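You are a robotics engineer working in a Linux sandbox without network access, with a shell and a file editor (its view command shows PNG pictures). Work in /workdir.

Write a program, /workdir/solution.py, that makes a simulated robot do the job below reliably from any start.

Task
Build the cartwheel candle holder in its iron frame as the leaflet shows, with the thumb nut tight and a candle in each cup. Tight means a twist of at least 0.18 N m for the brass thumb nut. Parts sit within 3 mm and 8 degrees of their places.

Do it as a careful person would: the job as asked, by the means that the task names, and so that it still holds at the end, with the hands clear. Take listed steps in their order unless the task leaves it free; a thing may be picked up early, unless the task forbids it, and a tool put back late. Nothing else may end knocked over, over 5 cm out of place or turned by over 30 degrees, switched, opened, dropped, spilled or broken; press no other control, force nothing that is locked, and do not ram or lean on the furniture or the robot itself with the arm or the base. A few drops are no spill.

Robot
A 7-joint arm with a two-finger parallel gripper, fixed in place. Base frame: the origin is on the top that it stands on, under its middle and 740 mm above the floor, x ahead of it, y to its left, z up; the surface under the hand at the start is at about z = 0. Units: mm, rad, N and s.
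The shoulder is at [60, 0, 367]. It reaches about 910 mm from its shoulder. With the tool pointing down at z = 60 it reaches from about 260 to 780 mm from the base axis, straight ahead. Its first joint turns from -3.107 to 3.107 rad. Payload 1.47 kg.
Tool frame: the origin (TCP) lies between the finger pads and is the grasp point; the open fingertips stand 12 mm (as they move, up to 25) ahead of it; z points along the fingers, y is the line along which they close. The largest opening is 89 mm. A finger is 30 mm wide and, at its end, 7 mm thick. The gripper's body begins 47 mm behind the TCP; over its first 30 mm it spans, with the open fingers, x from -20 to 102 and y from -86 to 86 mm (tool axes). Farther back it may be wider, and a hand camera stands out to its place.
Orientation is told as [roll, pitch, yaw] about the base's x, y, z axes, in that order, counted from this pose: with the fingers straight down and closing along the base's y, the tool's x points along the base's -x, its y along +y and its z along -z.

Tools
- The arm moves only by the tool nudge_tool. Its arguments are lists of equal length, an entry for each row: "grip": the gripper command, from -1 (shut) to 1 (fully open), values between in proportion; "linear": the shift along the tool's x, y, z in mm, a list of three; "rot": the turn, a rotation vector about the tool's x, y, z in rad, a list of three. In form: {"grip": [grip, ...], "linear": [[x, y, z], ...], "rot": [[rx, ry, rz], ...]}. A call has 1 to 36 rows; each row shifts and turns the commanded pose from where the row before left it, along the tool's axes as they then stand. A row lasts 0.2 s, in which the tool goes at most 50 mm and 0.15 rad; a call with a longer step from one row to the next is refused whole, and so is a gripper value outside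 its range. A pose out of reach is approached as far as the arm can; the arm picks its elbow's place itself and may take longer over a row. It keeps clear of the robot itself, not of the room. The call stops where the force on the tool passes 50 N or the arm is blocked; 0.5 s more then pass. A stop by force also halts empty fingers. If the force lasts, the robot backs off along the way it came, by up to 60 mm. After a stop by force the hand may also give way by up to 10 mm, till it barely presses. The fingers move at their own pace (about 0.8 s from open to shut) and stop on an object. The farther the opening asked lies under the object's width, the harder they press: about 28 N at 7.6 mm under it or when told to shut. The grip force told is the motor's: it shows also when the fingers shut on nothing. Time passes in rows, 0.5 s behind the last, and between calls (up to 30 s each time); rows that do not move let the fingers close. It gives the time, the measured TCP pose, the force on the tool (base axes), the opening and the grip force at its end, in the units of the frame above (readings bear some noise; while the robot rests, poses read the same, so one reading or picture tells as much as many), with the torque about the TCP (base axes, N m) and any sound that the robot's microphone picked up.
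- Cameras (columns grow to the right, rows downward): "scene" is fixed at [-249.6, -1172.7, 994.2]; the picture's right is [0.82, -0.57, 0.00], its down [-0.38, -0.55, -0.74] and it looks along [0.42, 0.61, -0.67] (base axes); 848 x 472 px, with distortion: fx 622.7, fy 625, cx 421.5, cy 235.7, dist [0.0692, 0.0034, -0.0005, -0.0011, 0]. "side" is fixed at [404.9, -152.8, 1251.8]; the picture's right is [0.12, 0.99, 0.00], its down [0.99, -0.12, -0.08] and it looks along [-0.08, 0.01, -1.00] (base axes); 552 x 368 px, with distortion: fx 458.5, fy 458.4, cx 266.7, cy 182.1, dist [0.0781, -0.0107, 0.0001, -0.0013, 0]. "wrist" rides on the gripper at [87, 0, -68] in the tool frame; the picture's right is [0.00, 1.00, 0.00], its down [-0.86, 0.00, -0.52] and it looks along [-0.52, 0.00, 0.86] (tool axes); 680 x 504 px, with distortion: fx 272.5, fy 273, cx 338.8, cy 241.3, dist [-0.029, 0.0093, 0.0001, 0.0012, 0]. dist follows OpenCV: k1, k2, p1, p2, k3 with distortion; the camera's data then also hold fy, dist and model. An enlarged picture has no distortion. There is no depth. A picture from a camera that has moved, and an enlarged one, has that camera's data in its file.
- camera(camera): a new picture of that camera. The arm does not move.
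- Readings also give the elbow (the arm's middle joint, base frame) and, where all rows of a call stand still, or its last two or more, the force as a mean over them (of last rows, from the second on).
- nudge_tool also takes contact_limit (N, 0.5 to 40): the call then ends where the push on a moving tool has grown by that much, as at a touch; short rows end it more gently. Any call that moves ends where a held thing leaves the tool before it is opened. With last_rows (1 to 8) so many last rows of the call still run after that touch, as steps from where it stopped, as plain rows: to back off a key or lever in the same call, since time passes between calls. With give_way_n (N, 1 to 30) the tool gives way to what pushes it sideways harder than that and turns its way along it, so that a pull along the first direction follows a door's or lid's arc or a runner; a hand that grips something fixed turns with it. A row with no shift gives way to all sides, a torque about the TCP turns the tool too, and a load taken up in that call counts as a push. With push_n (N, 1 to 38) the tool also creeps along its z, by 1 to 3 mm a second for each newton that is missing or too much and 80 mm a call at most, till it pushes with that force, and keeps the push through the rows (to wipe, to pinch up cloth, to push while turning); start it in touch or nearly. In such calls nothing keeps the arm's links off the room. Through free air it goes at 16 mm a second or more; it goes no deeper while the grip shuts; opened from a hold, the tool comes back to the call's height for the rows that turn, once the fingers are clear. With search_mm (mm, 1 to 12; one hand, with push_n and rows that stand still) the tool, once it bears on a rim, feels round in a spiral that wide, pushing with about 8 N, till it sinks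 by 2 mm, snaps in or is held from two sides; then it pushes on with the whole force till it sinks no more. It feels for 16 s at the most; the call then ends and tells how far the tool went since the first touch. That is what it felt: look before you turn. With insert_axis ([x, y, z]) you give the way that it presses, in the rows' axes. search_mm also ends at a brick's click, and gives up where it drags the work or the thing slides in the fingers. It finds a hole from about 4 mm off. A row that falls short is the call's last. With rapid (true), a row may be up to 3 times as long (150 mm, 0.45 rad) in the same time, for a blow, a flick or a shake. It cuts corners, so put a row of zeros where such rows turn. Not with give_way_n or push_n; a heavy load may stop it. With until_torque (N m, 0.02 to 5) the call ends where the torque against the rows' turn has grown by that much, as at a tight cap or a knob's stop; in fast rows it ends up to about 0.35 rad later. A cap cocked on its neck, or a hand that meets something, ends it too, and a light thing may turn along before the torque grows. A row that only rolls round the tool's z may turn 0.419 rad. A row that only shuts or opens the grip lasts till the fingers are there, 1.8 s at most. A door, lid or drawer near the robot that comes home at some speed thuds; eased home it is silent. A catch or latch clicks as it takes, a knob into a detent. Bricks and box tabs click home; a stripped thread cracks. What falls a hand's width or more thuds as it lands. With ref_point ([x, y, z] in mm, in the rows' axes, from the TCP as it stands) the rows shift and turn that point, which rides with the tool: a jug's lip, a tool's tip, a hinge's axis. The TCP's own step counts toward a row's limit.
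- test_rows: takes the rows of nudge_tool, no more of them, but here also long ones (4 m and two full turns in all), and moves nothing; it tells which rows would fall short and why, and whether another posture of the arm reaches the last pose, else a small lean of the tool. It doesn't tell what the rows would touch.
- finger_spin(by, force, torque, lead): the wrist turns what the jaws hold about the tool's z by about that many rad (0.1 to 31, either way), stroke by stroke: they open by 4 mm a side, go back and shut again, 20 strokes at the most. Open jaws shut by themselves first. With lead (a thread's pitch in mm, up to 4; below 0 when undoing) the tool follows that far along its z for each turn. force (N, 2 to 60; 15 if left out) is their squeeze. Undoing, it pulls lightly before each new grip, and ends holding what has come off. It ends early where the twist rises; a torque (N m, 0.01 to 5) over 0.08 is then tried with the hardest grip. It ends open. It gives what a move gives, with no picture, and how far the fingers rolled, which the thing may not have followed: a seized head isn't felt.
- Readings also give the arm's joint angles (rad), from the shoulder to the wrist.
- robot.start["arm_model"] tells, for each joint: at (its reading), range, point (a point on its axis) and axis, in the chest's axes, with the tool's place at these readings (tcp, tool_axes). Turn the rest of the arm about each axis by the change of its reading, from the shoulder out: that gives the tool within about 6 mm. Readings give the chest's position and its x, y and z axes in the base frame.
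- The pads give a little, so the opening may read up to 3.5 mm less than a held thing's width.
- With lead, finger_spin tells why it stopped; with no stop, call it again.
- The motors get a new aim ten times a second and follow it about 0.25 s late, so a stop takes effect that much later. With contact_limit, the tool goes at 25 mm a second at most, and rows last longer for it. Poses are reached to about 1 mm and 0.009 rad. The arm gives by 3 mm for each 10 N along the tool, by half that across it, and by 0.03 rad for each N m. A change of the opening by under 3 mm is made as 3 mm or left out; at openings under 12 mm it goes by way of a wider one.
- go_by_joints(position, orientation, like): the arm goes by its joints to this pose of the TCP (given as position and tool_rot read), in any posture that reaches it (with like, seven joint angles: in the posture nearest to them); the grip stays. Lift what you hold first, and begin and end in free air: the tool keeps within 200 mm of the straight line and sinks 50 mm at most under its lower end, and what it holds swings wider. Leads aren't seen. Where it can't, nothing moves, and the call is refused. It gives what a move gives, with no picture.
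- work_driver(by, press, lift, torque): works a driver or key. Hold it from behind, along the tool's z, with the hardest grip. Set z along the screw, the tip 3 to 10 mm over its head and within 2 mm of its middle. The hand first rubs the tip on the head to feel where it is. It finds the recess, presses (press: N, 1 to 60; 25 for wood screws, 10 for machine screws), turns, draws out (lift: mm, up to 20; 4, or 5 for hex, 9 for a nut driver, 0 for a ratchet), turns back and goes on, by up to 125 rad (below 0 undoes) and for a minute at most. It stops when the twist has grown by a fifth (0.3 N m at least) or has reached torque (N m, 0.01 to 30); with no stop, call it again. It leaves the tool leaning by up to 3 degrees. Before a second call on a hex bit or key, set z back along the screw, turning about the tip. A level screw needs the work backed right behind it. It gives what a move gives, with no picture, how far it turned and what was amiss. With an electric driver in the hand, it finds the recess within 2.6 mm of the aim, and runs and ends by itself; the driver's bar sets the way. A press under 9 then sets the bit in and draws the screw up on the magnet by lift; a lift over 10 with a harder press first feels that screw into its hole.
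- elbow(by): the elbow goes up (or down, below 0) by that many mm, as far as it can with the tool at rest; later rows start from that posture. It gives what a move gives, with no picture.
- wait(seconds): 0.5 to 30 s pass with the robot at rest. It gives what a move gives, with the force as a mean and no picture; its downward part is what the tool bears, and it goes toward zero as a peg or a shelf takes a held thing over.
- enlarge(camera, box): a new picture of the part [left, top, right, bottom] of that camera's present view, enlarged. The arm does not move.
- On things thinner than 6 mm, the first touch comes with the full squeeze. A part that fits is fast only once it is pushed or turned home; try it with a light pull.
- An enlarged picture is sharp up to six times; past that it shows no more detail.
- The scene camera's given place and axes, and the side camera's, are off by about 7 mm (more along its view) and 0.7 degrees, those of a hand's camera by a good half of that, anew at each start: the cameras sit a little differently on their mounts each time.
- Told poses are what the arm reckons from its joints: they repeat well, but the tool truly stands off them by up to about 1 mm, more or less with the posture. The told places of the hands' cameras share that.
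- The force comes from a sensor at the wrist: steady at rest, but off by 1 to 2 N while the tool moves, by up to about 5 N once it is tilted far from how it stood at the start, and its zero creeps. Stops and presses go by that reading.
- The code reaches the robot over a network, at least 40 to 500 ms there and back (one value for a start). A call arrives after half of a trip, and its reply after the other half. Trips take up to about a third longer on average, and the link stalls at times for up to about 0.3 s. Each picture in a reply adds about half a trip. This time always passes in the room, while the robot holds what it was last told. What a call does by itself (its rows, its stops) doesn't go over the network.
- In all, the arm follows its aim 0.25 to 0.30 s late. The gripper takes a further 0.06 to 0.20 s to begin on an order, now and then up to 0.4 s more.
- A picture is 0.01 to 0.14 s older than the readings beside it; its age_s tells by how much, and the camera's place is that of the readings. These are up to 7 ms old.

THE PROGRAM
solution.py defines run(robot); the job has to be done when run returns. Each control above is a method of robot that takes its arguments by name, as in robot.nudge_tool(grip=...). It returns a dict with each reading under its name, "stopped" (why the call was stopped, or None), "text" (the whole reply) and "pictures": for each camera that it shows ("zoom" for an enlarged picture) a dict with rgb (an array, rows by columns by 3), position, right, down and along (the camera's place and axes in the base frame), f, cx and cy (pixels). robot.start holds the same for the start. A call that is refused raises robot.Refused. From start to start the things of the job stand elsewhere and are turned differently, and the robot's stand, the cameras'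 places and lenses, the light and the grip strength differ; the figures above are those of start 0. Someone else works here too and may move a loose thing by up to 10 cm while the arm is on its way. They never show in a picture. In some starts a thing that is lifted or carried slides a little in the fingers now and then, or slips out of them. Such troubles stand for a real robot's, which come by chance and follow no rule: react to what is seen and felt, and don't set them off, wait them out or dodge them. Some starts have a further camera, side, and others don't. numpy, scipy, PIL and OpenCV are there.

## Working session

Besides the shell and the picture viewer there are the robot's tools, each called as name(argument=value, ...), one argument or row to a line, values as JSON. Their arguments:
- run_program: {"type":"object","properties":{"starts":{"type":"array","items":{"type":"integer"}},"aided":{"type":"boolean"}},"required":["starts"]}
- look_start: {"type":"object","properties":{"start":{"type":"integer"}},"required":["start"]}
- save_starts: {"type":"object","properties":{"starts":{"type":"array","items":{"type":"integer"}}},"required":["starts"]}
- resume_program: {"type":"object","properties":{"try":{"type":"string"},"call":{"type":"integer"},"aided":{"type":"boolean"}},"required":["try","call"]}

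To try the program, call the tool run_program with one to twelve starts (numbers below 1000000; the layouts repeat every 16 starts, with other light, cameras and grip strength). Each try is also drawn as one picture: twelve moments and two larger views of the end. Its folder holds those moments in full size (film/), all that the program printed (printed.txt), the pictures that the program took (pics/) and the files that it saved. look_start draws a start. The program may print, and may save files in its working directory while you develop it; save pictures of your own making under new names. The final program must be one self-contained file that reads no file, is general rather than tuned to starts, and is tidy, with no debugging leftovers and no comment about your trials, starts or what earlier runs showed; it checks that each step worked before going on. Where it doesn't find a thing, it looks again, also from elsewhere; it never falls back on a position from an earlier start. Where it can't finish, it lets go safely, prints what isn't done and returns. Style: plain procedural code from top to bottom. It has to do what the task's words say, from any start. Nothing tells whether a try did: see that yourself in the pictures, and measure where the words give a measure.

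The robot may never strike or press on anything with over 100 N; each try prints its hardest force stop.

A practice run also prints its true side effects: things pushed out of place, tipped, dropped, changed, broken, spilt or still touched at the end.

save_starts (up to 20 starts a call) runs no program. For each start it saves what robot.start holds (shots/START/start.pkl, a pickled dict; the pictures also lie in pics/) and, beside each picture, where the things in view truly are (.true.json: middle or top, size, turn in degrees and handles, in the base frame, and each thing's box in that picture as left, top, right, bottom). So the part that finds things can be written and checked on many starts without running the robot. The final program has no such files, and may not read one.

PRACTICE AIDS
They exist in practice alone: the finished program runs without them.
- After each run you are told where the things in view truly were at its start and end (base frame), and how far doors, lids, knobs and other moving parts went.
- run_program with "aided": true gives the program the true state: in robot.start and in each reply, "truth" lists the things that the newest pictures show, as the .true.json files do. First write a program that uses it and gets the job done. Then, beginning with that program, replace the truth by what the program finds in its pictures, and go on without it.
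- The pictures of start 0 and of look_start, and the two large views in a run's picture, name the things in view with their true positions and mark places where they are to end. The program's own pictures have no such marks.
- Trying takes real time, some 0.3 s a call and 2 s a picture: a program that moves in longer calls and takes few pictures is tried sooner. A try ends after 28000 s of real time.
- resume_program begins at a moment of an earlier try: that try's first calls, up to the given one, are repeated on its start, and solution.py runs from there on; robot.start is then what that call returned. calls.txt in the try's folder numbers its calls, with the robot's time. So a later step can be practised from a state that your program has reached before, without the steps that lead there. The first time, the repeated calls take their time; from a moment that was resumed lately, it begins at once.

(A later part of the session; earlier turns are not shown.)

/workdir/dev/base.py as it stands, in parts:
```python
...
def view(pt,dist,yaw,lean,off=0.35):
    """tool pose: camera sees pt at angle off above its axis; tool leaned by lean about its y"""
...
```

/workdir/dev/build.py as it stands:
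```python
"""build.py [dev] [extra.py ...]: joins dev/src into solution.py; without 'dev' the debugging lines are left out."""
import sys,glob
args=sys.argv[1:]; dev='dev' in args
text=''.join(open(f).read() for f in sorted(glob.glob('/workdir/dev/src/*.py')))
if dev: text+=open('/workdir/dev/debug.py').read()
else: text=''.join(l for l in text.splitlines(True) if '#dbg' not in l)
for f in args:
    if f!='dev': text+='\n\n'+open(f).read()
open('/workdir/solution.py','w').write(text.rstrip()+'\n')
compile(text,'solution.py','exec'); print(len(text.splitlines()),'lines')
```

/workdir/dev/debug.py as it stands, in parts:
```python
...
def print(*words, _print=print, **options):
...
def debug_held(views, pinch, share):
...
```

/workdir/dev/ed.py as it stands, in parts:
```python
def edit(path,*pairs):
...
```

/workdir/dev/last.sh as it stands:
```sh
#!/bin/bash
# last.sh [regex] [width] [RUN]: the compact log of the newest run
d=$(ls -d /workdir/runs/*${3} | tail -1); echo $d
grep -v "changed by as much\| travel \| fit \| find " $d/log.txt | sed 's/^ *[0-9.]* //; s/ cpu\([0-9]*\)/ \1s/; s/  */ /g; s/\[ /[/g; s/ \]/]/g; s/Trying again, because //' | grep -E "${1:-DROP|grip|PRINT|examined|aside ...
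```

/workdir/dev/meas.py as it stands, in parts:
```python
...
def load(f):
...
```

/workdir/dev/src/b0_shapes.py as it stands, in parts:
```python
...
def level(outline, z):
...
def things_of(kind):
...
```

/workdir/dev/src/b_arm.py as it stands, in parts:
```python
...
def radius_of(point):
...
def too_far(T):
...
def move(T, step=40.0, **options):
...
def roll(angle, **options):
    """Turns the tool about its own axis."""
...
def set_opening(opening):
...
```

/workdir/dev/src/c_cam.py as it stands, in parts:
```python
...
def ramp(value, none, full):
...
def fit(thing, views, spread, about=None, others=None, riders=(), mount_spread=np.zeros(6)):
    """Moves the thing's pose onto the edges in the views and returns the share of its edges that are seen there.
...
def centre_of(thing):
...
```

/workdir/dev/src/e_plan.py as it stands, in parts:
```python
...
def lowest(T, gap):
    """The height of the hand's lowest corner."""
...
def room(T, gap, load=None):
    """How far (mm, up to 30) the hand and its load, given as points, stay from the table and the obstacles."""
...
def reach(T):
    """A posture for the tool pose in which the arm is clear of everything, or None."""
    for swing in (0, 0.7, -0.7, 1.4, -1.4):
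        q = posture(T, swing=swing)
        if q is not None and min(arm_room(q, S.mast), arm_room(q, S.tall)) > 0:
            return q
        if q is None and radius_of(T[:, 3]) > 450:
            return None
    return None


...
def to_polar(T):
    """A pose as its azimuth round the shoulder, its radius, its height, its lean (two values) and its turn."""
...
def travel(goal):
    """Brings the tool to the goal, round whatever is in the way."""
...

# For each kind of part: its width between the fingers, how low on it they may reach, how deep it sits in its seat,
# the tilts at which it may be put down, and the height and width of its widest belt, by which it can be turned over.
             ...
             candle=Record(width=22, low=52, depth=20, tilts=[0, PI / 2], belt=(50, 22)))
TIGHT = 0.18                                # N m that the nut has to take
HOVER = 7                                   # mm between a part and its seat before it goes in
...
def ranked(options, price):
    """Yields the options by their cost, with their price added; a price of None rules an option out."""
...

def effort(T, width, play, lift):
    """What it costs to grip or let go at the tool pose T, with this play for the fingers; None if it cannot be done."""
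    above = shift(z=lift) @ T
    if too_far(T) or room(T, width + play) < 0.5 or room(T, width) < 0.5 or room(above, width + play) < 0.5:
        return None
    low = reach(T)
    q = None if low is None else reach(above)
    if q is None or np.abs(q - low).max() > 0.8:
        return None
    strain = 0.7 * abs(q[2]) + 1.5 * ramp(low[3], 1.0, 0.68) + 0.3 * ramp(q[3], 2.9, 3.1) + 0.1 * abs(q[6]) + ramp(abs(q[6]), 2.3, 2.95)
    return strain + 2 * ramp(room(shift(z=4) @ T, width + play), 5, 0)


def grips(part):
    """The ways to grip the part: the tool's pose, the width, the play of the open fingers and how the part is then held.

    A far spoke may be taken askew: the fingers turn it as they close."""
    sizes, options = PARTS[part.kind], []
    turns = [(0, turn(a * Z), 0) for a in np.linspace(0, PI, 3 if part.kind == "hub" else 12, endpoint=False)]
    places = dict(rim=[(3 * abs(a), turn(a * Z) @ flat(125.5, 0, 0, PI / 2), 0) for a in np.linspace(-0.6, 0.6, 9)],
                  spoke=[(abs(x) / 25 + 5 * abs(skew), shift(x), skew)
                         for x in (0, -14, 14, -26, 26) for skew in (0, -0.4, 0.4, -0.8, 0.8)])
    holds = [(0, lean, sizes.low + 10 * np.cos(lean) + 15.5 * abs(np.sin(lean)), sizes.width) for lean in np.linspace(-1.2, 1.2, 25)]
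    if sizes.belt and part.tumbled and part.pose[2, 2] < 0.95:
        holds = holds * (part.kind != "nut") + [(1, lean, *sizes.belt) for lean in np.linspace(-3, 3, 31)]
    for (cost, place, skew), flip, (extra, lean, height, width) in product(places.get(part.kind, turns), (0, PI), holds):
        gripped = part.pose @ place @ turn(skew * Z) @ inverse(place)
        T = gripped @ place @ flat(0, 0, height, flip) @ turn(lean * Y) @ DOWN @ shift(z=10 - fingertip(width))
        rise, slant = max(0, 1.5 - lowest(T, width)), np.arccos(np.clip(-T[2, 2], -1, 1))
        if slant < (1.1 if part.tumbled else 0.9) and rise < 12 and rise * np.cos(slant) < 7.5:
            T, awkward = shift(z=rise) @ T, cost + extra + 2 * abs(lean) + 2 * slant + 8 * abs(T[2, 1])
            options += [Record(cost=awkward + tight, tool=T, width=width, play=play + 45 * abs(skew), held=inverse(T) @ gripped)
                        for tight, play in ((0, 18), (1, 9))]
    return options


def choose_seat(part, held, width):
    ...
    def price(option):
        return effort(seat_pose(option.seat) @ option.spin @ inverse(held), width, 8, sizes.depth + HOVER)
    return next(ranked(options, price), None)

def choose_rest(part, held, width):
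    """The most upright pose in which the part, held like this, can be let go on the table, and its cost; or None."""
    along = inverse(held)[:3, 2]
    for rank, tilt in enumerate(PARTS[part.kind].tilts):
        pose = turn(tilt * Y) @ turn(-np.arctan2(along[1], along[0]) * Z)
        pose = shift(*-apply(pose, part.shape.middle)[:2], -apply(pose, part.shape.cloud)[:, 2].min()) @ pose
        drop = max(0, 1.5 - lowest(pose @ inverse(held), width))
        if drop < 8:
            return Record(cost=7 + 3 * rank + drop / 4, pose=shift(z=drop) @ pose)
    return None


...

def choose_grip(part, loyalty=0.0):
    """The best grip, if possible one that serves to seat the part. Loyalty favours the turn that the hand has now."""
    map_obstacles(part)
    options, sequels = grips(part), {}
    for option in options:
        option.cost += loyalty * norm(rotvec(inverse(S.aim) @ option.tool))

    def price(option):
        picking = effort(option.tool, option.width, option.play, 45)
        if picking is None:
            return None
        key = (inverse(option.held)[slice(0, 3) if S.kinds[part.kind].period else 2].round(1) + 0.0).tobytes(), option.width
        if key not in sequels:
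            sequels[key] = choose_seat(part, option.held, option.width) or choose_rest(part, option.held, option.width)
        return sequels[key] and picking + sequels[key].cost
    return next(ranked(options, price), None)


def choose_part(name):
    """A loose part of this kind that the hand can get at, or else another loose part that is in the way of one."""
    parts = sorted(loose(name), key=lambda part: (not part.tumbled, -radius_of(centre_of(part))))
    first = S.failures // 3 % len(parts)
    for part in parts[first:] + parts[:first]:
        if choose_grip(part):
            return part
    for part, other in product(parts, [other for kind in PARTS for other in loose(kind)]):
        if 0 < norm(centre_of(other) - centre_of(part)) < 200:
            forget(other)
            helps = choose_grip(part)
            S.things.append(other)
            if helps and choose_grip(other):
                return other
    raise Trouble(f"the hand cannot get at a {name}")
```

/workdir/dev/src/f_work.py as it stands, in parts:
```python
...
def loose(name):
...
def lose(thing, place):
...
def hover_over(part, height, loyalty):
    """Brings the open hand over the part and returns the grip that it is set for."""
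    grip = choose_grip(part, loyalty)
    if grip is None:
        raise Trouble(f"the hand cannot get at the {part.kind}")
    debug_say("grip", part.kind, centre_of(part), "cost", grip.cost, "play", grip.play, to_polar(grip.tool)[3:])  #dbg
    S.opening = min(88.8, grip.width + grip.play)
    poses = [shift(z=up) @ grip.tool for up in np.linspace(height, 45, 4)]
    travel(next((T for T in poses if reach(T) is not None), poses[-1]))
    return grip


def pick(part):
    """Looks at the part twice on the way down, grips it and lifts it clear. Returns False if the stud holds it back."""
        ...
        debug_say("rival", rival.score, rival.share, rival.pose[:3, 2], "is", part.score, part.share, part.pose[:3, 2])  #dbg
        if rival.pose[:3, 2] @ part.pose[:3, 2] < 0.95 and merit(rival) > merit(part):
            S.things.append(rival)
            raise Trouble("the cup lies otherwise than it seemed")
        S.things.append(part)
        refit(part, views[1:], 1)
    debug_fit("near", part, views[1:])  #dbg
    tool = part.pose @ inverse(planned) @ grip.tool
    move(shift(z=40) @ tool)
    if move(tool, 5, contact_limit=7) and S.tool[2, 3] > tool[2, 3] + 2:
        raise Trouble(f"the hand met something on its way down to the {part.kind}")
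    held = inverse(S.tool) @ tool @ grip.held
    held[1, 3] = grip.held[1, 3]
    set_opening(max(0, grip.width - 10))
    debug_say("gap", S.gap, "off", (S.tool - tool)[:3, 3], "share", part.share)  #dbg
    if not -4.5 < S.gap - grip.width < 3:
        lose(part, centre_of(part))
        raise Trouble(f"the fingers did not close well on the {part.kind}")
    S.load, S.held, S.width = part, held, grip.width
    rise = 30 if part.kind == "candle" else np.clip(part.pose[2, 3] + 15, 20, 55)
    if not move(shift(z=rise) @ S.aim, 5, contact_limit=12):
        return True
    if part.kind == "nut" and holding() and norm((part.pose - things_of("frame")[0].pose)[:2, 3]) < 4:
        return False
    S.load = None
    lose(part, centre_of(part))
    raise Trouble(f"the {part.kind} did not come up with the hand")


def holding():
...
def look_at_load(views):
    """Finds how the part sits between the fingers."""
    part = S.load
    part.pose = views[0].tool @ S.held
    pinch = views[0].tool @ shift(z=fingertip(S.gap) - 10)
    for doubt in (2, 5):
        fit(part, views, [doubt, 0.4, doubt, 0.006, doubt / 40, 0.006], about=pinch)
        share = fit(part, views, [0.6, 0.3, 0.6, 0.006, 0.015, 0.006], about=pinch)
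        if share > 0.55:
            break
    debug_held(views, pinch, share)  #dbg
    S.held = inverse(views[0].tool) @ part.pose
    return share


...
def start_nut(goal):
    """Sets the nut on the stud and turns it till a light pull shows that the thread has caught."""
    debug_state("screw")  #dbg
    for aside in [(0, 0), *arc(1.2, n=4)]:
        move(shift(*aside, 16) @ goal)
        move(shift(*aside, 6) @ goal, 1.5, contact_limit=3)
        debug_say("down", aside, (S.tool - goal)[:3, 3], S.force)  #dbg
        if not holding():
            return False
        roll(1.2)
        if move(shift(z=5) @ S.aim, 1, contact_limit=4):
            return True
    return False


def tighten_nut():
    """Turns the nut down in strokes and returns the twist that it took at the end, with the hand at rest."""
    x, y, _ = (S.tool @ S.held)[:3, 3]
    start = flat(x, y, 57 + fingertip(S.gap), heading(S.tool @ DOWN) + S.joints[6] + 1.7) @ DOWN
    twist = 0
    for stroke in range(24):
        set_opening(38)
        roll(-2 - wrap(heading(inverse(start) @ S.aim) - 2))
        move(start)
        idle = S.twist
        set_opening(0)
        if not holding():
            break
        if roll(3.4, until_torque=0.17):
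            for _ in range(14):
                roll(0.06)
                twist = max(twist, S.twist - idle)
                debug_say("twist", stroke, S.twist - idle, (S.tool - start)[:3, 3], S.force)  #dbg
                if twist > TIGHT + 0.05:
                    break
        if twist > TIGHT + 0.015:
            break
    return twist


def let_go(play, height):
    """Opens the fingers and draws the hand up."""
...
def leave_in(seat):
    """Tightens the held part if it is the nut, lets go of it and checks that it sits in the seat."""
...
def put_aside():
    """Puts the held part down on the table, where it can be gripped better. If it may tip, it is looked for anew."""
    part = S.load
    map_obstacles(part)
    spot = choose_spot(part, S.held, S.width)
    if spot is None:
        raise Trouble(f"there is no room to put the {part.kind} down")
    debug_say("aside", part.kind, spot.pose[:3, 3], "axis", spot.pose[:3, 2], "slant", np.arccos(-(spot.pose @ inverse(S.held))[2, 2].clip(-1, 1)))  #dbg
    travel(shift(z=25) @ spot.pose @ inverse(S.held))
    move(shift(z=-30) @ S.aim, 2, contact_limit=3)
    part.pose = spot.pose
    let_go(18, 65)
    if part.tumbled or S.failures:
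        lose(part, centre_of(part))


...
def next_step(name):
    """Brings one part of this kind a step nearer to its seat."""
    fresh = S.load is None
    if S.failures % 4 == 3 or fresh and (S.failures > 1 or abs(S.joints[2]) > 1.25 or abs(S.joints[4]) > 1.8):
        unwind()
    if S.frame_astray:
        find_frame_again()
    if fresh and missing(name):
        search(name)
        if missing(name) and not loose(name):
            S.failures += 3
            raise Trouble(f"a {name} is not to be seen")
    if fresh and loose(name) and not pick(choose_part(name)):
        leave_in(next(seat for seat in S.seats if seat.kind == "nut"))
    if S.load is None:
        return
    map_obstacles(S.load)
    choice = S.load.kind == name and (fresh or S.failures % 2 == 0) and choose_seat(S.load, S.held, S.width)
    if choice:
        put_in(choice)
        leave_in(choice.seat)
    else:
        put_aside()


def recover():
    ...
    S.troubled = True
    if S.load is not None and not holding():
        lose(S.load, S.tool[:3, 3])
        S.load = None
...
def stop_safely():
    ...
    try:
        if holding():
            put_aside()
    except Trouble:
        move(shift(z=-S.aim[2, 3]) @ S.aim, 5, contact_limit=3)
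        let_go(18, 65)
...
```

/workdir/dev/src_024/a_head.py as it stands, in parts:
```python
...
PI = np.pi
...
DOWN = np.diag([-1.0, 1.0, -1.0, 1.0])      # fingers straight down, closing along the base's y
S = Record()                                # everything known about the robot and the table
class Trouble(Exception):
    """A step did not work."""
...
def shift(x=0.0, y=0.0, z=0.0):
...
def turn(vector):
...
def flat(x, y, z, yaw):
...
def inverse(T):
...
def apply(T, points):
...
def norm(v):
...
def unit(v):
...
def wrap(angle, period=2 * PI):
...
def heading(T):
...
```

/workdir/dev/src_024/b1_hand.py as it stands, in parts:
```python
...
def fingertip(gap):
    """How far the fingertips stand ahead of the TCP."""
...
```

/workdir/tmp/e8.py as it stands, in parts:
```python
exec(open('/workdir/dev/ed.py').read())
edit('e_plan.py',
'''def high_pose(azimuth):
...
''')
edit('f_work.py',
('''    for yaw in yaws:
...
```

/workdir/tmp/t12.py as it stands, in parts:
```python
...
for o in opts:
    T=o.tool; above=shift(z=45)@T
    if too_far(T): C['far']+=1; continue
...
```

View /workdir/tmp/m.png

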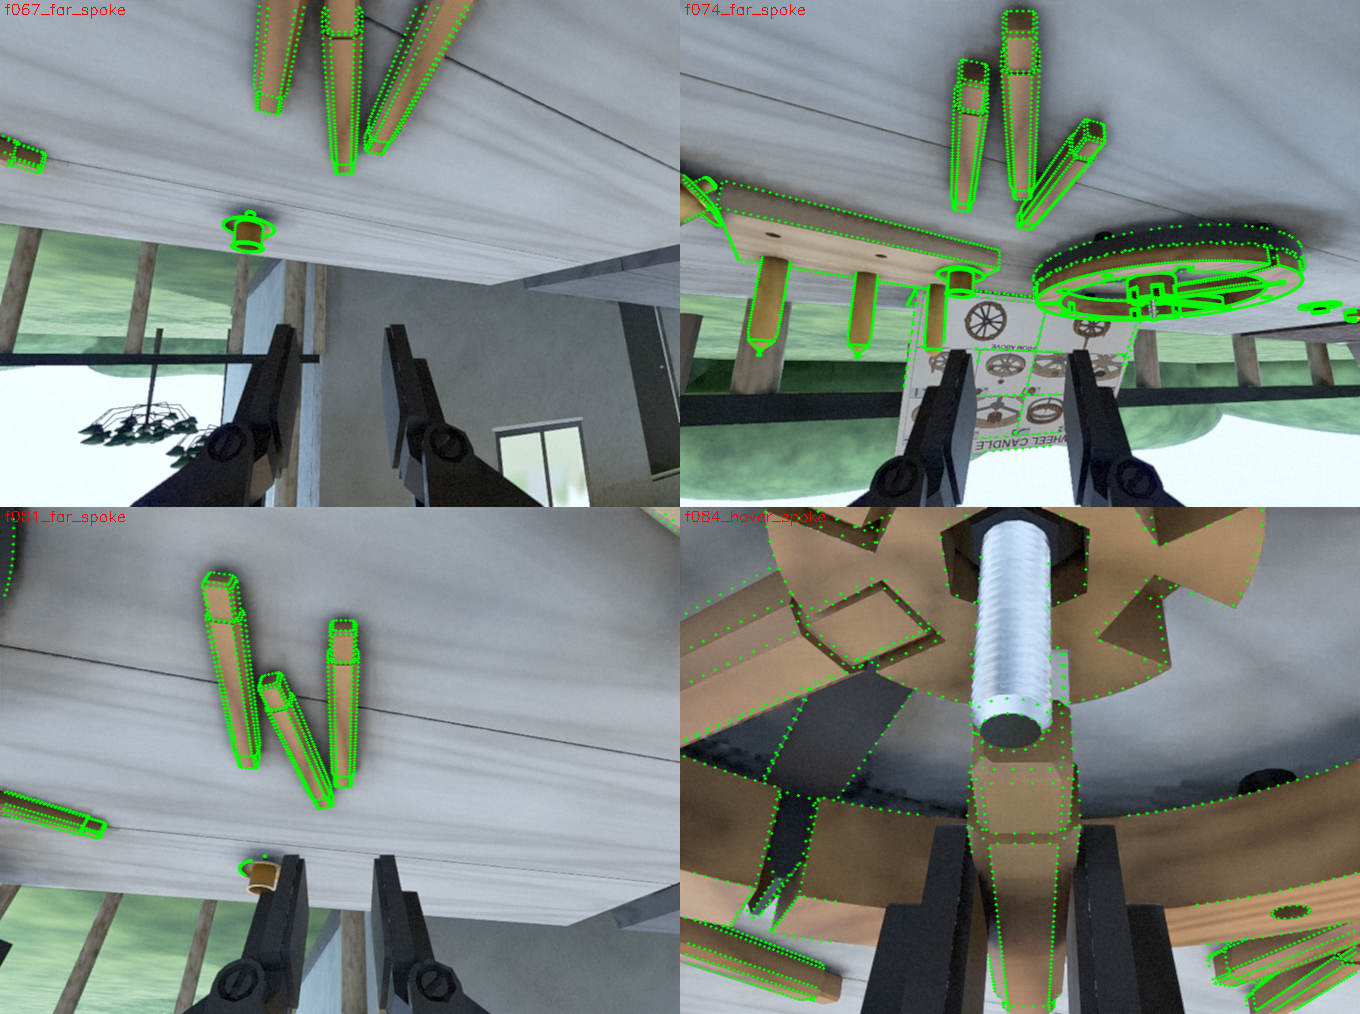

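```bash
cd /workdir; cp -r dev/src dev/src_031; cat > tmp/e1.py <<'E'
exec(open('/workdir/dev/ed.py').read())
edit('e_plan.py',
('# For each kind of part: its width','TIGHT = 0.18'),
'''# For each kind of part: its width between the fingers, how low on it they may reach and how far they may lean, how deep
# it sits in its seat, the tilts at which it may be put down, and the belts (height, width) by which it can be turned over.
PARTS = dict(rim=Record(width=29, low=14.5, lean=0.7, depth=22, tilts=[0], belts=[]),
             hub=Record(width=56, low=8, lean=1.2, depth=51, tilts=[0, PI / 2], belts=[(13, 56)]),
             spoke=Record(width=15, low=-5.5, lean=0.6, depth=15, tilts=[0], belts=[]),
             washer=Record(width=22, low=4.5, lean=0.5, depth=25, tilts=[0, 1.2, 1.4], belts=[(1.5, 56)]),
             nut=Record(width=28, low=3.5, lean=0.8, depth=12, tilts=[0, 0.87, PI / 2], belts=[(12, 28)]),
             cup=Record(width=28, low=18, lean=1.2, depth=12, tilts=[0, 0.68, 2], belts=[(15.6, 48), (5, 8)]),
             candle=Record(width=22, low=52, lean=1.2, depth=20, tilts=[0, PI / 2], belts=[(50, 22)]))
''',
('def effort(','    if too_far(T) or room'),
'''def effort(T, width, play, way):
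    """What it costs to grip or let go at the tool pose T, with this play for the fingers and this way out; None if it fails."""
    above = shift(*way) @ T
''',
'return strain + 2 * ramp(room(shift(z=4) @ T, width + play), 5, 0)','return strain + 2 * ramp(room(shift(*4 * unit(way)) @ T, width + play), 5, 0)',
('    """The ways to grip the part:','    sizes, options = PARTS'),
'''    """The ways to grip the part: the tool's pose and its way out, the width, the open fingers' play and how it is then held.

    A far spoke may be taken askew: the fingers turn it as they close. A lean that takes the camera low spoils its view."""
''',
('    holds = [(0, lean, sizes.low','    for (cost, place, skew)'),
'''    holds = [(0, lean, sizes.low + 10 * np.cos(lean) + 15.5 * abs(np.sin(lean)), sizes.width)
             for lean in np.arange(-sizes.lean, sizes.lean + 0.01, 0.1)]
    if part.tumbled and part.pose[2, 2] < 0.95:
        holds = holds * (part.kind != "nut") + [(1 + 2 * rank, lean, *belt) for rank, belt in enumerate(sizes.belts)
                                                for lean in np.linspace(-3, 3, 31)]
''',
('            T, awkward = shift(z=rise)','    return options'),
'''            T, awkward = shift(z=rise) @ T, cost + extra + 2 * abs(lean) + 2 * slant + 8 * abs(T[2, 1]) + 4 * max(0, -T[2, 0])
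            options += [Record(cost=awkward + tight + oblique, tool=T, way=way, width=width, play=play + 45 * abs(skew),
                               held=inverse(T) @ gripped)
                        for tight, play in ((0, 18), (1, 9)) for oblique, way in [(0, Z), (2, -T[:3, 2])][:1 + (slant > 0.25)]]
''',
'width, 8, sizes.depth + HOVER)','width, 8, (sizes.depth + HOVER) * Z)',
('def choose_rest(','def choose_grip('),
'''def on_table(part, pose, held, width):
    """The part in this attitude over the origin, as low as it and the hand can go, and how far it would then fall."""
    pose = shift(*-apply(pose, part.shape.middle)[:2], -apply(pose, part.shape.cloud)[:, 2].min()) @ pose
    drop = max(0, 1.5 - lowest(pose @ inverse(held), width))
    return shift(z=drop) @ pose, drop


def choose_rest(part, held, width):
    """The most upright pose in which the part, held like this, can be let go on the table, and its cost; or None."""
    along = inverse(held)[:3, 2]
    for rank, tilt in enumerate(PARTS[part.kind].tilts):
        pose, drop = on_table(part, turn(tilt * Y) @ turn(-np.arctan2(along[1], along[0]) * Z), held, width)
        if drop < 8:
            return Record(cost=7 + 3 * rank + drop / 4, pose=pose)
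    return None


def choose_spot(part, held, width):
    """A pose on the bare table, within easy reach, in which the held part can be put down; None if there is none."""
    rest, spots = choose_rest(part, held, width), S.bare[S.tree.query(level(S.bare, 10))[0] > part.shape.radius + 50]
    pose = rest.pose if rest else on_table(part, DOWN @ held, held, width)[0]
    costs = np.abs(radius_of(spots) - 450) / 50 + norm(spots - S.tool[:2, 3]) / 200
    options = [Record(cost=costs[n], pose=flat(*spots[n], 0, yaw) @ pose)
               for n in np.argsort(costs)[:60:6] for yaw in np.arange(0, 2 * PI, PI / 6)]
    return next(ranked(options, lambda option: effort(option.pose @ inverse(held), width, 18, 45 * Z)), None)


''',
'effort(option.tool, option.width, option.play, 45)','effort(option.tool, option.width, option.play, 45 * option.way)',
'''    raise Trouble(f"the hand cannot get at a {name}")''','''    return None''',
'or else another loose part that is in the way of one."""','or else another loose part that is in the way of one; or None."""',
)
edit('f_work.py',
'poses = [shift(z=up) @ grip.tool for up in np.linspace(height, 45, 4)]\n    travel(next((T for T in poses if reach(T) is not None), poses[-1]))',
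'poses = [shift(*out * grip.way) @ grip.tool for out in np.linspace(height, 45, 4)]\n    travel(next((T for T in poses if room(T, S.opening) > 0.5 and reach(T) is not None), poses[-1]))',
'    move(shift(z=40) @ tool)\n','    move(shift(*40 * grip.way) @ tool)\n',
'if not move(shift(z=rise) @ S.aim, 5, contact_limit=12):','if not move(shift(*rise * grip.way) @ S.aim, 5, contact_limit=12):',
('    part.pose = views[0].tool @ S.held\n','    debug_held('),
'''    part.pose, tries = views[0].tool @ S.held, []
    pinch = views[0].tool @ shift(z=fingertip(S.gap) - 10)
    for doubt in (2, 5):
        fit(part, views, [doubt, 0.4, doubt, 0.006, doubt / 40, 0.006], about=pinch)
        tries.append((fit(part, views, [0.6, 0.3, 0.6, 0.006, 0.015, 0.006], about=pinch), part.pose))
        if tries[-1][0] > 0.55:
            break
    share, part.pose = max(tries, key=lambda tried: tried[0])
''',
'    if part.tumbled or S.failures:\n        lose(part, centre_of(part))\n',
'''    if part.tumbled:
        lose(part, centre_of(part))


def undo_nut():
    """Turns the nut up in strokes till a light pull takes it off the stud."""
    start = grip_for_strokes() @ turn(3.4 * Z)
    for _ in range(24):
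        grip_anew(start, 2)
        roll(-3.4)
        if holding() and not move(shift(z=25) @ S.aim, 1.5, contact_limit=5):
            return
    let_go(9, 65)
    raise Trouble("the nut does not come off")


def dig_out(part):
    """Takes the wheel apart again, as far as need be, to get at a part that has fallen between its spokes."""
    spokes = sorted(things_of("spoke"), key=lambda spoke: norm(centre_of(spoke) - centre_of(part)))
    if norm((centre_of(part) - things_of("frame")[0].pose[:3, 3])[:2]) > 140:
        raise Trouble(f"the hand cannot get at the {part.kind}")
    for other in things_of("nut") + things_of("washer") + spokes[:3]:
        if other.seat and not choose_grip(part):
            other.seat.part, other.seat, other.tumbled = None, None, False
            if not pick(other):
                undo_nut()
            put_aside()
    pick(part)
    put_aside()
''',
('def tighten_nut():','        idle = S.twist'),
'''def grip_for_strokes():
    """The tool pose on the held nut from which the wrist has room for a stroke."""
    x, y, _ = (S.tool @ S.held)[:3, 3]
    return flat(x, y, 57 + fingertip(S.gap), heading(S.tool @ DOWN) + S.joints[6] + 1.7) @ DOWN


def grip_anew(start, about):
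    """Lets go of the nut, rolls by about this angle to the start of a stroke and grips. Returns the twist read while idle."""
    set_opening(38)
    roll(about - wrap(heading(inverse(start) @ S.aim) + about))
    move(start)
    idle = S.twist
    set_opening(0)
    return idle


def tighten_nut():
    """Turns the nut down in strokes and returns the twist that it took at the end, with the hand at rest."""
    start, twist = grip_for_strokes(), 0
    for stroke in range(24):
        idle = grip_anew(start, -2)
''',
'        idle = S.twist\n        set_opening(0)\n        if not holding():','        if not holding():',
('    if fresh and loose(name) and not pick','    if S.load is None:\n        return\n    map_obst'),
'''    if fresh and loose(name):
        part = choose_part(name)
        if part is None:
            dig_out(loose(name)[0])
        elif not pick(part):
            leave_in(next(seat for seat in S.seats if seat.kind == "nut"))
''',
'''    if S.load is not None and not holding():
        lose(''','''    if holding():
        S.load.tumbled = True
    elif S.load is not None:
        lose(''',
)
E
python3 tmp/e1.py; python3 dev/build.py dev; python3 dev/names.py; sed -i 's/above=shift(z=45)@T/above=shift(*45*o.way)@T/' tmp/t12.py; export OMP_NUM_THREADS=1 OPENBLAS_NUM_THREADS=1; ls runs/031_start15/*.pkl | tail -22 | tr '\n' ' '; cat >> tmp/t12.py <<'E'
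t=time.time(); g=choose_grip(p); print(time.time()-t, g and (g.cost,g.width,g.play,g.way,to_polar(g.tool)[3:]))
E
python3 tmp/t12.py 031_start15 348 nut
```

```text
1894 lines
undefined set()
unused {'debug_overlay', 'debug_load'}
runs/031_start15/v080.pkl runs/031_start15/v081.pkl runs/031_start15/v082.pkl runs/031_start15/v083.pkl runs/031_start15/v084.pkl runs/031_start15/v085.pkl runs/031_start15/v086.pkl runs/031_start15/v087.pkl runs/031_start15/v088.pkl runs/031_start15/v089.pkl runs/031_start15/v090.pkl runs/031_start15/v091.pkl runs/031_start15/v092.pkl runs/031_start15/v093.pkl runs/031_start15/v094.pkl runs/031_start15/v095.pkl runs/031_start15/v096.pkl runs/031_start15/v097.pkl runs/031_start15/v098.pkl runs/031_start15/v099.pkl runs/031_start15/v100.pkl runs/031_start15/v101.pkl [ 90.4  226.69  11.  ] [0. 0. 1.] False radius 228.7318000782469
Counter({'room': 1342, 'ok': 50})
-3.5000000000000036 ok 4.0 18 28 [-0.06  0.5  -3.01] -0.88
-3.5000000000000036 ok 5.0 9 28 [-0.06  0.5  -3.01] -0.88
-3.5 ok 5.2 18 28 [0.1  0.79 3.02] -0.7
-3.5 ok 6.2 9 28 [0.1  0.79 3.02] -0.7
-3.5 ok 7.4 18 28 [ 0.09  0.69 -0.12] -0.76
-3.5 ok 8.4 9 28 [ 0.09  0.69 -0.12] -0.76
-1.6984214782714844 ok 3.6 18 28 [-0.05  0.4  -3.01] -0.92
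-3.5000000000000036 ok 4.0 18 28 [-0.06  0.5  -3.01] -0.88
-2.158061981201172 ok 4.4 18 28 [0.07 0.6  3.02] -0.83
-3.5 ok 4.4 18 28 [-0.08  0.6  -3.01] -0.83
5.976274490356445 (np.float64(12.16217989128095), 28, 18, array([0.  , 0.39, 0.92]), array([-0.05,  0.4 ,  0.13]))
```

```bash
cd /workdir; for r in 12 13 14 15; do ls runs/031_start$r/s0*.pkl | tail -18 | xargs -n1 basename | tr '\n' ' '; echo; done; python3 dev/resume.py 031_start15 348
```

```text
s0321_spoke.pkl s0325_spoke.pkl s0346_spoke.pkl s0371_spoke.pkl s0394_spoke.pkl s0439_washer.pkl s0460_nut.pkl s0472_nut.pkl s0493_nut.pkl s0524_nut.pkl s0528_nut.pkl s0532_nut.pkl s0542_nut.pkl s0546_nut.pkl s0550_nut.pkl s0554_nut.pkl s0558_nut.pkl s0568_nut.pkl 
s0425_cup.pkl s0465_cup.pkl s0476_cup.pkl s0508_cup.pkl s0520_cup.pkl s0531_cup.pkl s0535_cup.pkl s0546_cup.pkl s0550_cup.pkl s0554_cup.pkl s0558_cup.pkl s0562_cup.pkl s0573_cup.pkl s0577_cup.pkl s0581_cup.pkl s0585_cup.pkl s0589_cup.pkl s0599_cup.pkl 
s0412_cup.pkl s0432_cup.pkl s0443_cup.pkl s0472_cup.pkl s0473_cup.pkl s0474_cup.pkl s0478_cup.pkl s0488_cup.pkl s0492_cup.pkl s0496_cup.pkl s0500_cup.pkl s0504_cup.pkl s0514_cup.pkl s0518_cup.pkl s0522_cup.pkl s0526_cup.pkl s0530_cup.pkl s0540_cup.pkl 
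s0259_spoke.pkl s0281_spoke.pkl s0324_washer.pkl s0344_nut.pkl s0348_nut.pkl s0349_nut.pkl s0353_nut.pkl s0369_nut.pkl s0373_nut.pkl s0377_nut.pkl s0381_nut.pkl s0385_nut.pkl s0398_nut.pkl s0402_nut.pkl s0406_nut.pkl s0410_nut.pkl s0414_nut.pkl s0424_nut.pkl 
1906 lines
/workdir/runs/031_start15/s0348_nut.pkl
```

resume_program(
  try="031_start15",
  call=348,
)

```text
start 15: the program ran to its end; ended at 1515 s after 246 calls; force stops 0; side effects: none; picture: runs/032_start15/film.png
truly, at the start (base frame, mm): iron wheel frame middle [260.0, -200.0, 32.0], turned 0.0 degrees; curved rim piece middle [287.0, 3.0, 13.0], turned 89.0 degrees; brass candle cup middle [221.0, -599.0, 18.0], turned 132.0 degrees; beeswax candle middle [380.0, -435.0, 56.0], turned -90.0 degrees; curved rim piece middle [250.0, 81.0, 13.0], turned 90.0 degrees; brass candle cup middle [276.0, -781.0, 18.0], turned -121.0 degrees; beeswax candle middle [380.0, -515.0, 56.0], turned -90.0 degrees; curved rim piece middle [250.0, 149.0, 13.0], turned 90.0 degrees; brass candle cup middle [516.0, -494.0, 18.0], turned 112.0 degrees; beeswax candle middle [380.0, -595.0, 56.0], turned -90.0 degrees; slotted wheel hub middle [448.0, 213.0, 13.0], turned 98.0 degrees; wheel spoke middle [192.0, -414.0, 8.0], turned 178.0 degrees; wheel spoke middle [56.0, -301.0, 8.0], turned 90.0 degrees; wheel spoke middle [207.0, -511.0, 8.0], turned 7.0 degrees; wheel spoke middle [-32.0, -419.0, 8.0], turned -119.0 degrees; wheel spoke middle [42.0, -586.0, 8.0], turned -175.0 degrees
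truly, at the end (base frame, mm): iron wheel frame middle [257.0, -198.0, 32.0], turned -1.0 degrees; curved rim piece middle [206.0, -284.0, 26.0], turned -120.0 degrees; brass candle cup middle [196.0, -89.0, 45.0], turned -133.0 degrees; beeswax candle middle [196.0, -89.0, 94.0], turned 150.0 degrees; curved rim piece middle [209.0, -111.0, 26.0], turned 119.0 degrees; brass candle cup middle [384.0, -198.0, 45.0], turned -76.0 degrees; beeswax candle middle [384.0, -198.0, 94.0], turned -59.0 degrees; curved rim piece middle [357.0, -198.0, 26.0], turned 0.0 degrees; brass candle cup middle [193.0, -308.0, 45.0], turned 156.0 degrees; beeswax candle middle [193.0, -308.0, 94.0], turned -90.0 degrees; slotted wheel hub middle [257.0, -198.0, 26.0], turned -1.0 degrees; wheel spoke middle [319.0, -163.0, 32.0], turned -150.0 degrees; wheel spoke middle [258.0, -128.0, 32.0], turned 89.0 degrees; wheel spoke middle [256.0, -268.0, 32.0], turned -91.0 degrees; wheel spoke middle [196.0, -233.0, 32.0], turned 30.0 degrees; wheel spoke middle [317.0, -233.0, 32.0], turned -30.0 degrees
The nut took a twist of 0.31 N m.
Trying again, because the arm was stopped on its way: stopped in row 6: the held thing left the tool; the commanded pose is now the measured one.
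Not seated: []
```

```bash
cd /workdir; dev/last.sh "grip|PRINT|examined|aside|gone|near|gap .* off|seated|stopped|frame" 150 | grep -v " try " | head -90; python3 dev/resume.py 031_start12 524
```

```text
/workdir/runs/032_start15
c349 p92 13s grip nut [90.4 226.69 11.] cost 12.16 play 18 [-0.05 0.4 0.13]
c351 p93 16s grip nut [89.89 227.07 11.] cost 12.17 play 18 [-0.05 0.4 0.13]
c356 p94 16s gap 27.6 off [0.12 -0.2 -0.18] share 0.92
c357 p94 17s aside nut [189.9 430. 0.] axis [0. 0. 1.] slant 0.4
c365 p94 19s grip nut [189.9 430. 11.] cost 0.54 play 18 [0. 0. -0.24]
c367 p95 19s grip nut [190.7 431.32 11.] cost 0.54 play 18 [0. 0. -0.24]
c372 p96 19s gap 27.6 off [0.11 0.25 0.18] share 0.87
c377 p98 21s frame 0.88 [-0.09 -0.5 -0.05] [-0.7 -0.2 2.32]
c437 p98 21s stopped: stopped in row 9: the torque grew by the amount asked; the commanded pose is now the measu
c442 p99 22s frame 0.79 [-3.19 2.19 0.2] [0.9 -3.41 -13.11]
c442 p99 22s seated? 0.91 0.88 [0.02 0.06 0.44] 0.01
c442 p99 22s PRINT The nut took a twist of 0.31 N m.
c442 p99 29s grip cup [275.51 -781.86 16.99] cost 2.91 play 18 [-0. -0.6 -0.01]
c444 p100 34s grip cup [275.17 -781.86 15.99] cost 2.92 play 18 [-0. -0.6 -0.01]
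c449 p101 39s gap 27.9 off [-0.4 -0.48 -0.09] share 0.96
c455 p103 42s frame 0.83 [0.26 0.3 0.27] [-0.01 -0. 1.22]
c467 p105 43s frame 0.91 [-0.75 -0.52 1.17] [1.51 -0.53 6.63]
c467 p105 43s seated? 0.83 0.93 [-0.38 0.47 -1.71] 0.01
c470 p105 60s grip cup [515.88 -494.36 18.1] cost 1.12 play 18 [-0. -0. -1.01]
c472 p106 64s grip cup [515.47 -494.16 16.98] cost 1.16 play 18 [-0. -0. -1.01]
c477 p107 65s gap 28.9 off [0.27 -0.36 -0.03] share 0.94
c482 p109 69s frame 0.83 [0.25 0.2 -0.03] [1.13 -0.1 -6.82]
c490 p111 70s frame 0.76 [-0.13 0.15 -0.12] [-0.94 1.81 1.65]
c490 p111 70s seated? 0.88 0.86 [-0.16 0.1 -0.72] 0.0
c490 p111 89s grip cup [220.38 -599.66 16.57] cost 2.39 play 18 [-0. 0.1 0.]
c492 p112 96s grip cup [220.26 -598.66 16.11] cost 2.4 play 18 [-0. 0.1 0.]
c497 p113 97s gap 28.9 off [-0.13 -0.08 0.31] share 0.95
c499 p113 101s stopped: stopped in row 6: the held thing left the tool; the commanded pose is now the measured one
c499 p113 101s PRINT the arm was stopped on its way: stopped in row 6: the held thing left the tool; the commanded pose is now the measured one.
c510 p118 112s examined cup [226.84 -588.42 15.79] axis [0.33 0.47 0.82] 0.8 0.68
c510 p118 121s grip cup [226.84 -588.42 15.79] cost 2.04 play 18 [-0.06 -0.11 -1.]
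c512 p119 124s grip cup [226.59 -588.32 15.29] cost 2.05 play 18 [-0.06 -0.11 -0.99]
c517 p120 124s gap 28.3 off [-0.4 -0.25 0.98] share 0.78
c522 p122 126s frame 0.91 [0.41 0.18 -0.59] [2.63 0.8 -3.82]
c530 p124 126s frame 0.93 [1. -1.21 0.2] [1.3 -0.09 -1.06]
c530 p124 127s seated? 0.88 0.82 [-0.47 0.33 -0.5] 0.0
c530 p124 132s grip candle [382.1 -594.5 58.3] cost 0.35 play 18 [0. -0. 0.03]
c533 p125 134s grip candle [380.2 -594.51 58.3] cost 0.35 play 18 [0. -0. 0.03]
c538 p126 134s gap 21.7 off [0.26 0.39 -0.56] share 0.85
c542 p128 137s frame 0.85 [-1.29 0.89 -0.29] [-0.75 -0.56 3.64]
c550 p130 138s frame 0.87 [0.15 -0.23 -0.11] [-2.69 -4. -5.06]
c550 p130 138s seated? 0.83 0.95 [-0.05 0.06 -0.15] 0.01
c550 p130 142s grip candle [381.01 -514.86 58.3] cost 0.38 play 18 [-0. -0. -0.03]
c552 p131 145s grip candle [380.14 -514.56 58.3] cost 0.39 play 18 [-0. -0. -0.03]
c557 p132 145s gap 21.7 off [0.22 -0.09 -0.16] share 0.84
c561 p134 148s frame 0.88 [-0.11 0.54 -0.15] [3.05 0.83 6.07]
c569 p136 149s frame 0.76 [0.07 -0.56 -0.1] [-2.86 -1.43 1.95]
c569 p136 149s seated? 0.94 0.94 [-0.13 -0.28 0.45] 0.01
c569 p136 174s grip candle [380.86 -434.5 58.3] cost 2.32 play 18 [-0.02 -0.2 -0.11]
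c571 p137 184s grip candle [379.97 -434.91 58.3] cost 2.33 play 18 [-0.02 -0.2 -0.11]
c576 p138 184s gap 21.7 off [0.42 0.44 -0.24] share 0.8
c581 p140 188s frame 0.81 [-0.24 0.62 -0.01] [-1.19 0.44 -4.24]
c589 p142 188s frame 0.73 [1.12 -0.36 -0.92] [5.52 0.24 -3.52]
c589 p142 188s seated? 0.88 0.86 [-0.97 -0.42 0.07] 0.0
c595 p145 190s frame 0.8 [-0.74 0.11 -0.2] [-2.91 -0.34 5.55]
c595 p145 190s seated? 0.8 0.88 [-0.14 -0.63 0.78] 0.0
c595 p145 190s seated? 0.83 0.57 [-0.21 -1. 1.41] 0.0
c595 p145 191s seated? 0.78 0.91 [0.15 -0.3 0.95] 0.0
c595 p145 191s seated? 0.8 0.87 [0.14 -0.18 0.33] 0.01
c595 p145 191s seated? 0.79 0.84 [1.47 -0.92 0.58] 0.02
c595 p145 192s seated? 0.73 0.88 [-0.16 0.76 0.12] 0.01
c595 p145 192s seated? 0.85 0.52 [0.03 -0.16 0.21] 0.0
c595 p145 192s seated? 0.81 0.83 [0.44 -0.93 0.53] 0.02
c595 p145 192s seated? 0.82 0.85 [-1.06 -0.56 0.31] 0.02
c595 p145 193s seated? 0.67 0.8 [-0.54 -0.2 0.37] 0.01
c595 p145 193s seated? 0.85 0.75 [1.24 0.91 0.32] 0.01
c595 p145 193s seated? 0.84 0.78 [0.62 0.63 0.17] 0.01
c595 p145 193s seated? 0.72 0.82 [0.61 -1.09 0.11] 0.01
c595 p145 194s seated? 0.92 0.73 [0.22 -0.51 0.23] 0.0
c595 p145 194s seated? 0.94 0.66 [0.99 -0.37 0.16] 0.0
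c595 p145 194s seated? 0.91 0.67 [0.35 0.41 0.18] 0.0
c595 p145 194s PRINT Not seated: []
1906 lines
/workdir/runs/031_start12/s0524_nut.pkl
```

resume_program(
  try="031_start12",
  call=524,
)

```text
start 12: the program ran to its end; ended at 3370 s after 688 calls; force stops 0; side effects: none; picture: runs/033_start12/film.png
truly, at the start (base frame, mm): iron wheel frame middle [345.0, -191.0, 32.0], turned 2.0 degrees; curved rim piece middle [264.0, 50.0, 13.0], turned 88.0 degrees; brass candle cup middle [382.0, -417.0, 28.0], turned -101.0 degrees; beeswax candle middle [451.0, -430.0, 56.0], turned -101.0 degrees; curved rim piece middle [631.0, 161.0, 13.0], turned -178.0 degrees; brass candle cup middle [11.0, -411.0, 18.0], turned 109.0 degrees; beeswax candle middle [436.0, -508.0, 56.0], turned -101.0 degrees; curved rim piece middle [300.0, 150.0, 13.0], turned 90.0 degrees; brass candle cup middle [318.0, -615.0, 17.0], turned 131.0 degrees; beeswax candle middle [421.0, -587.0, 56.0], turned -101.0 degrees; slotted wheel hub middle [217.0, 334.0, 13.0], turned 129.0 degrees; wheel spoke middle [224.0, -396.0, 8.0], turned 5.0 degrees; wheel spoke middle [215.0, -455.0, 8.0], turned 10.0 degrees; wheel spoke middle [75.0, -218.0, 8.0], turned -117.0 degrees; wheel spoke middle [215.0, -566.0, 8.0], turned 4.0 degrees; wheel spoke middle [319.0, -694.0, 8.0], turned -164.0 degrees
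truly, at the end (base frame, mm): iron wheel frame middle [345.0, -191.0, 32.0], turned 2.0 degrees; curved rim piece middle [291.0, -107.0, 26.0], turned 122.0 degrees; brass candle cup middle [382.0, -417.0, 28.0], turned -101.0 degrees; beeswax candle middle [451.0, -430.0, 56.0], turned -101.0 degrees; curved rim piece middle [298.0, -279.0, 26.0], turned -118.0 degrees; brass candle cup middle [11.0, -411.0, 18.0], turned 109.0 degrees; beeswax candle middle [436.0, -508.0, 56.0], turned -101.0 degrees; curved rim piece middle [445.0, -187.0, 26.0], turned 2.0 degrees; brass candle cup middle [318.0, -615.0, 17.0], turned 131.0 degrees; beeswax candle middle [421.0, -587.0, 56.0], turned -101.0 degrees; slotted wheel hub middle [345.0, -191.0, 26.0], turned 63.0 degrees; wheel spoke middle [286.0, -228.0, 32.0], turned 32.0 degrees; wheel spoke middle [405.0, -153.0, 32.0], turned 32.0 degrees; wheel spoke middle [348.0, -262.0, 32.0], turned -89.0 degrees; wheel spoke middle [407.0, -223.0, 32.0], turned 152.0 degrees; wheel spoke middle [283.0, -158.0, 32.0], turned -28.0 degrees
Trying again, because the washer is no longer where it was.
Trying again, because the washer is no longer where it was.
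Trying again, because the washer is no longer where it was.
Trying again, because the washer is no longer where it was.
Trying again, because the hand cannot get at the nut.
Trying again, because the washer is no longer where it was.
Trying again, because a washer is not to be seen.
Trying again, because the washer is no longer where it was.
Trying again, because the washer is no longer where it was.
Trying again, because the washer is no longer where it was.
Trying again, because the washer is no longer where it was.
Trying again, because the washer is no longer where it was.
Trying again, because a washer is not to be seen.
Trying again, because the washer is no longer where it was.
Trying again, because the washer is no longer where it was.
Trying again, because a washer is not to be seen.
Trying again, because a washer is not to be seen.
Trying again, because a hub is not to be seen.
Trying again, because a hub is not to be seen.
Not seated: ['hub', 'washer', 'nut', 'cup', 'cup', 'cup', 'candle', 'candle', 'candle']
```

```bash
cd /workdir; dev/last.sh "grip|PRINT|examined|aside|gone|near|gap .* off|seated|stopped" 150 | grep -v " try " | head -42
```

```text
/workdir/runs/033_start12
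c528 p170 2s grip washer [343.89 -191.15 45.65] cost 0.6 play 18 [-0. 0. 0.38]
c530 p171 3s grip washer [343.65 -191.13 45.65] cost 1.49 play 18 [-0. 0. 0.12]
c532 p172 3s near 0.3 0.75
c532 p172 3s PRINT the washer is no longer where it was.
c546 p177 14s examined washer [344.85 -190.55 46.25] axis [0. 0. 1.] 0.42 0.62
c546 p177 16s grip washer [344.56 -190.93 45.88] cost 0.37 play 18 [-0. -0. -0.11]
c548 p178 16s gone washer [344.12 -190.82 45.88] 0.24
c548 p178 16s PRINT the washer is no longer where it was.
c560 p183 27s examined washer [345.04 -191.15 47.4] axis [-0.01 -0.01 1.] 0.46 0.59
c560 p183 30s grip washer [344.66 -191.22 46.45] cost 0.44 play 18 [0.01 -0. 0.03]
c562 p184 30s gone washer [344.47 -191.61 46.45] 0.14
c562 p184 30s PRINT the washer is no longer where it was.
c575 p189 42s examined washer [344.85 -190.76 46.8] axis [0.01 0. 1.] 0.46 0.63
c578 p189 45s grip washer [344.54 -191.04 46.15] cost 0.4 play 18 [-0. 0. -0.1]
c580 p190 45s gone washer [344.29 -191.05 46.15] 0.29
c580 p190 45s PRINT the washer is no longer where it was.
c592 p195 57s examined washer [344.71 -191.13 47.34] axis [-0.03 -0.02 1.] 0.46 0.53
c592 p195 59s grip washer [344.48 -191.22 46.42] cost 0.5 play 18 [0.01 -0.01 1.09]
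c594 p196 60s grip washer [344.6 -191.93 46.42] cost 0.5 play 18 [0.01 -0.01 1.09]
c599 p197 61s gap 21.2 off [0.56 0.5 0.62] share 0.76
c600 p197 61s aside washer [499.92 50.02 0.] axis [0. 0. 1.] slant 0.01
c605 p197 62s grip spoke [408.68 -225.09 32.57] cost 1.29 play 18 [0.02 -0.2 0.09]
c607 p198 63s grip spoke [407.77 -224.69 32.57] cost 1.3 play 18 [0.02 -0.2 0.09]
c612 p199 63s gap 15.2 off [0.01 -0.35 -0.28] share 0.83
c613 p199 63s aside spoke [139.9 -440. 7.5] axis [0. 0. 1.] slant 0.2
c618 p199 64s grip spoke [406.08 -154.52 32.64] cost 0.62 play 18 [-0. 0. 0.98]
c620 p200 65s grip spoke [404.86 -154.18 32.64] cost 0.62 play 18 [-0. 0. 0.98]
c625 p201 65s gap 15.2 off [-0.35 0.09 -0.75] share 0.81
c626 p201 65s aside spoke [469.9 180. 7.79] axis [0. 0. 1.] slant 0.0
c631 p201 66s grip spoke [347.51 -260.74 32.8] cost 0.6 play 18 [-0. 0. -0.8]
c633 p202 67s grip spoke [346.76 -259.6 32.8] cost 0.61 play 18 [-0. 0. -0.79]
c638 p203 67s gap 14.8 off [-0.76 -0.12 0.08] share 0.79
c639 p203 67s aside spoke [389.9 310. 7.5] axis [0. 0. 1.] slant 0.0
c645 p203 68s PRINT the hand cannot get at the nut.
c646 p203 70s grip spoke [389.9 310. 7.5] cost 0.48 play 18 [0. -0. 0.06]
c648 p204 70s grip spoke [388.19 309.35 7.5] cost 0.48 play 18 [0. -0. 0.06]
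c653 p205 70s gap 14.8 off [-0.03 0.23 -0.11] share 0.81
c670 p209 72s seated? 0.81 0.86 [-0.29 -0.46 1.04] 0.02
c670 p209 73s grip spoke [470.38 179.25 7.79] cost 0.48 play 18 [0. -0. 0.05]
c672 p210 73s grip spoke [469.05 178.96 7.79] cost 0.48 play 18 [0. -0. 0.05]
c677 p211 73s gap 14.8 off [0.68 -0.04 -0.21] share 0.79
```

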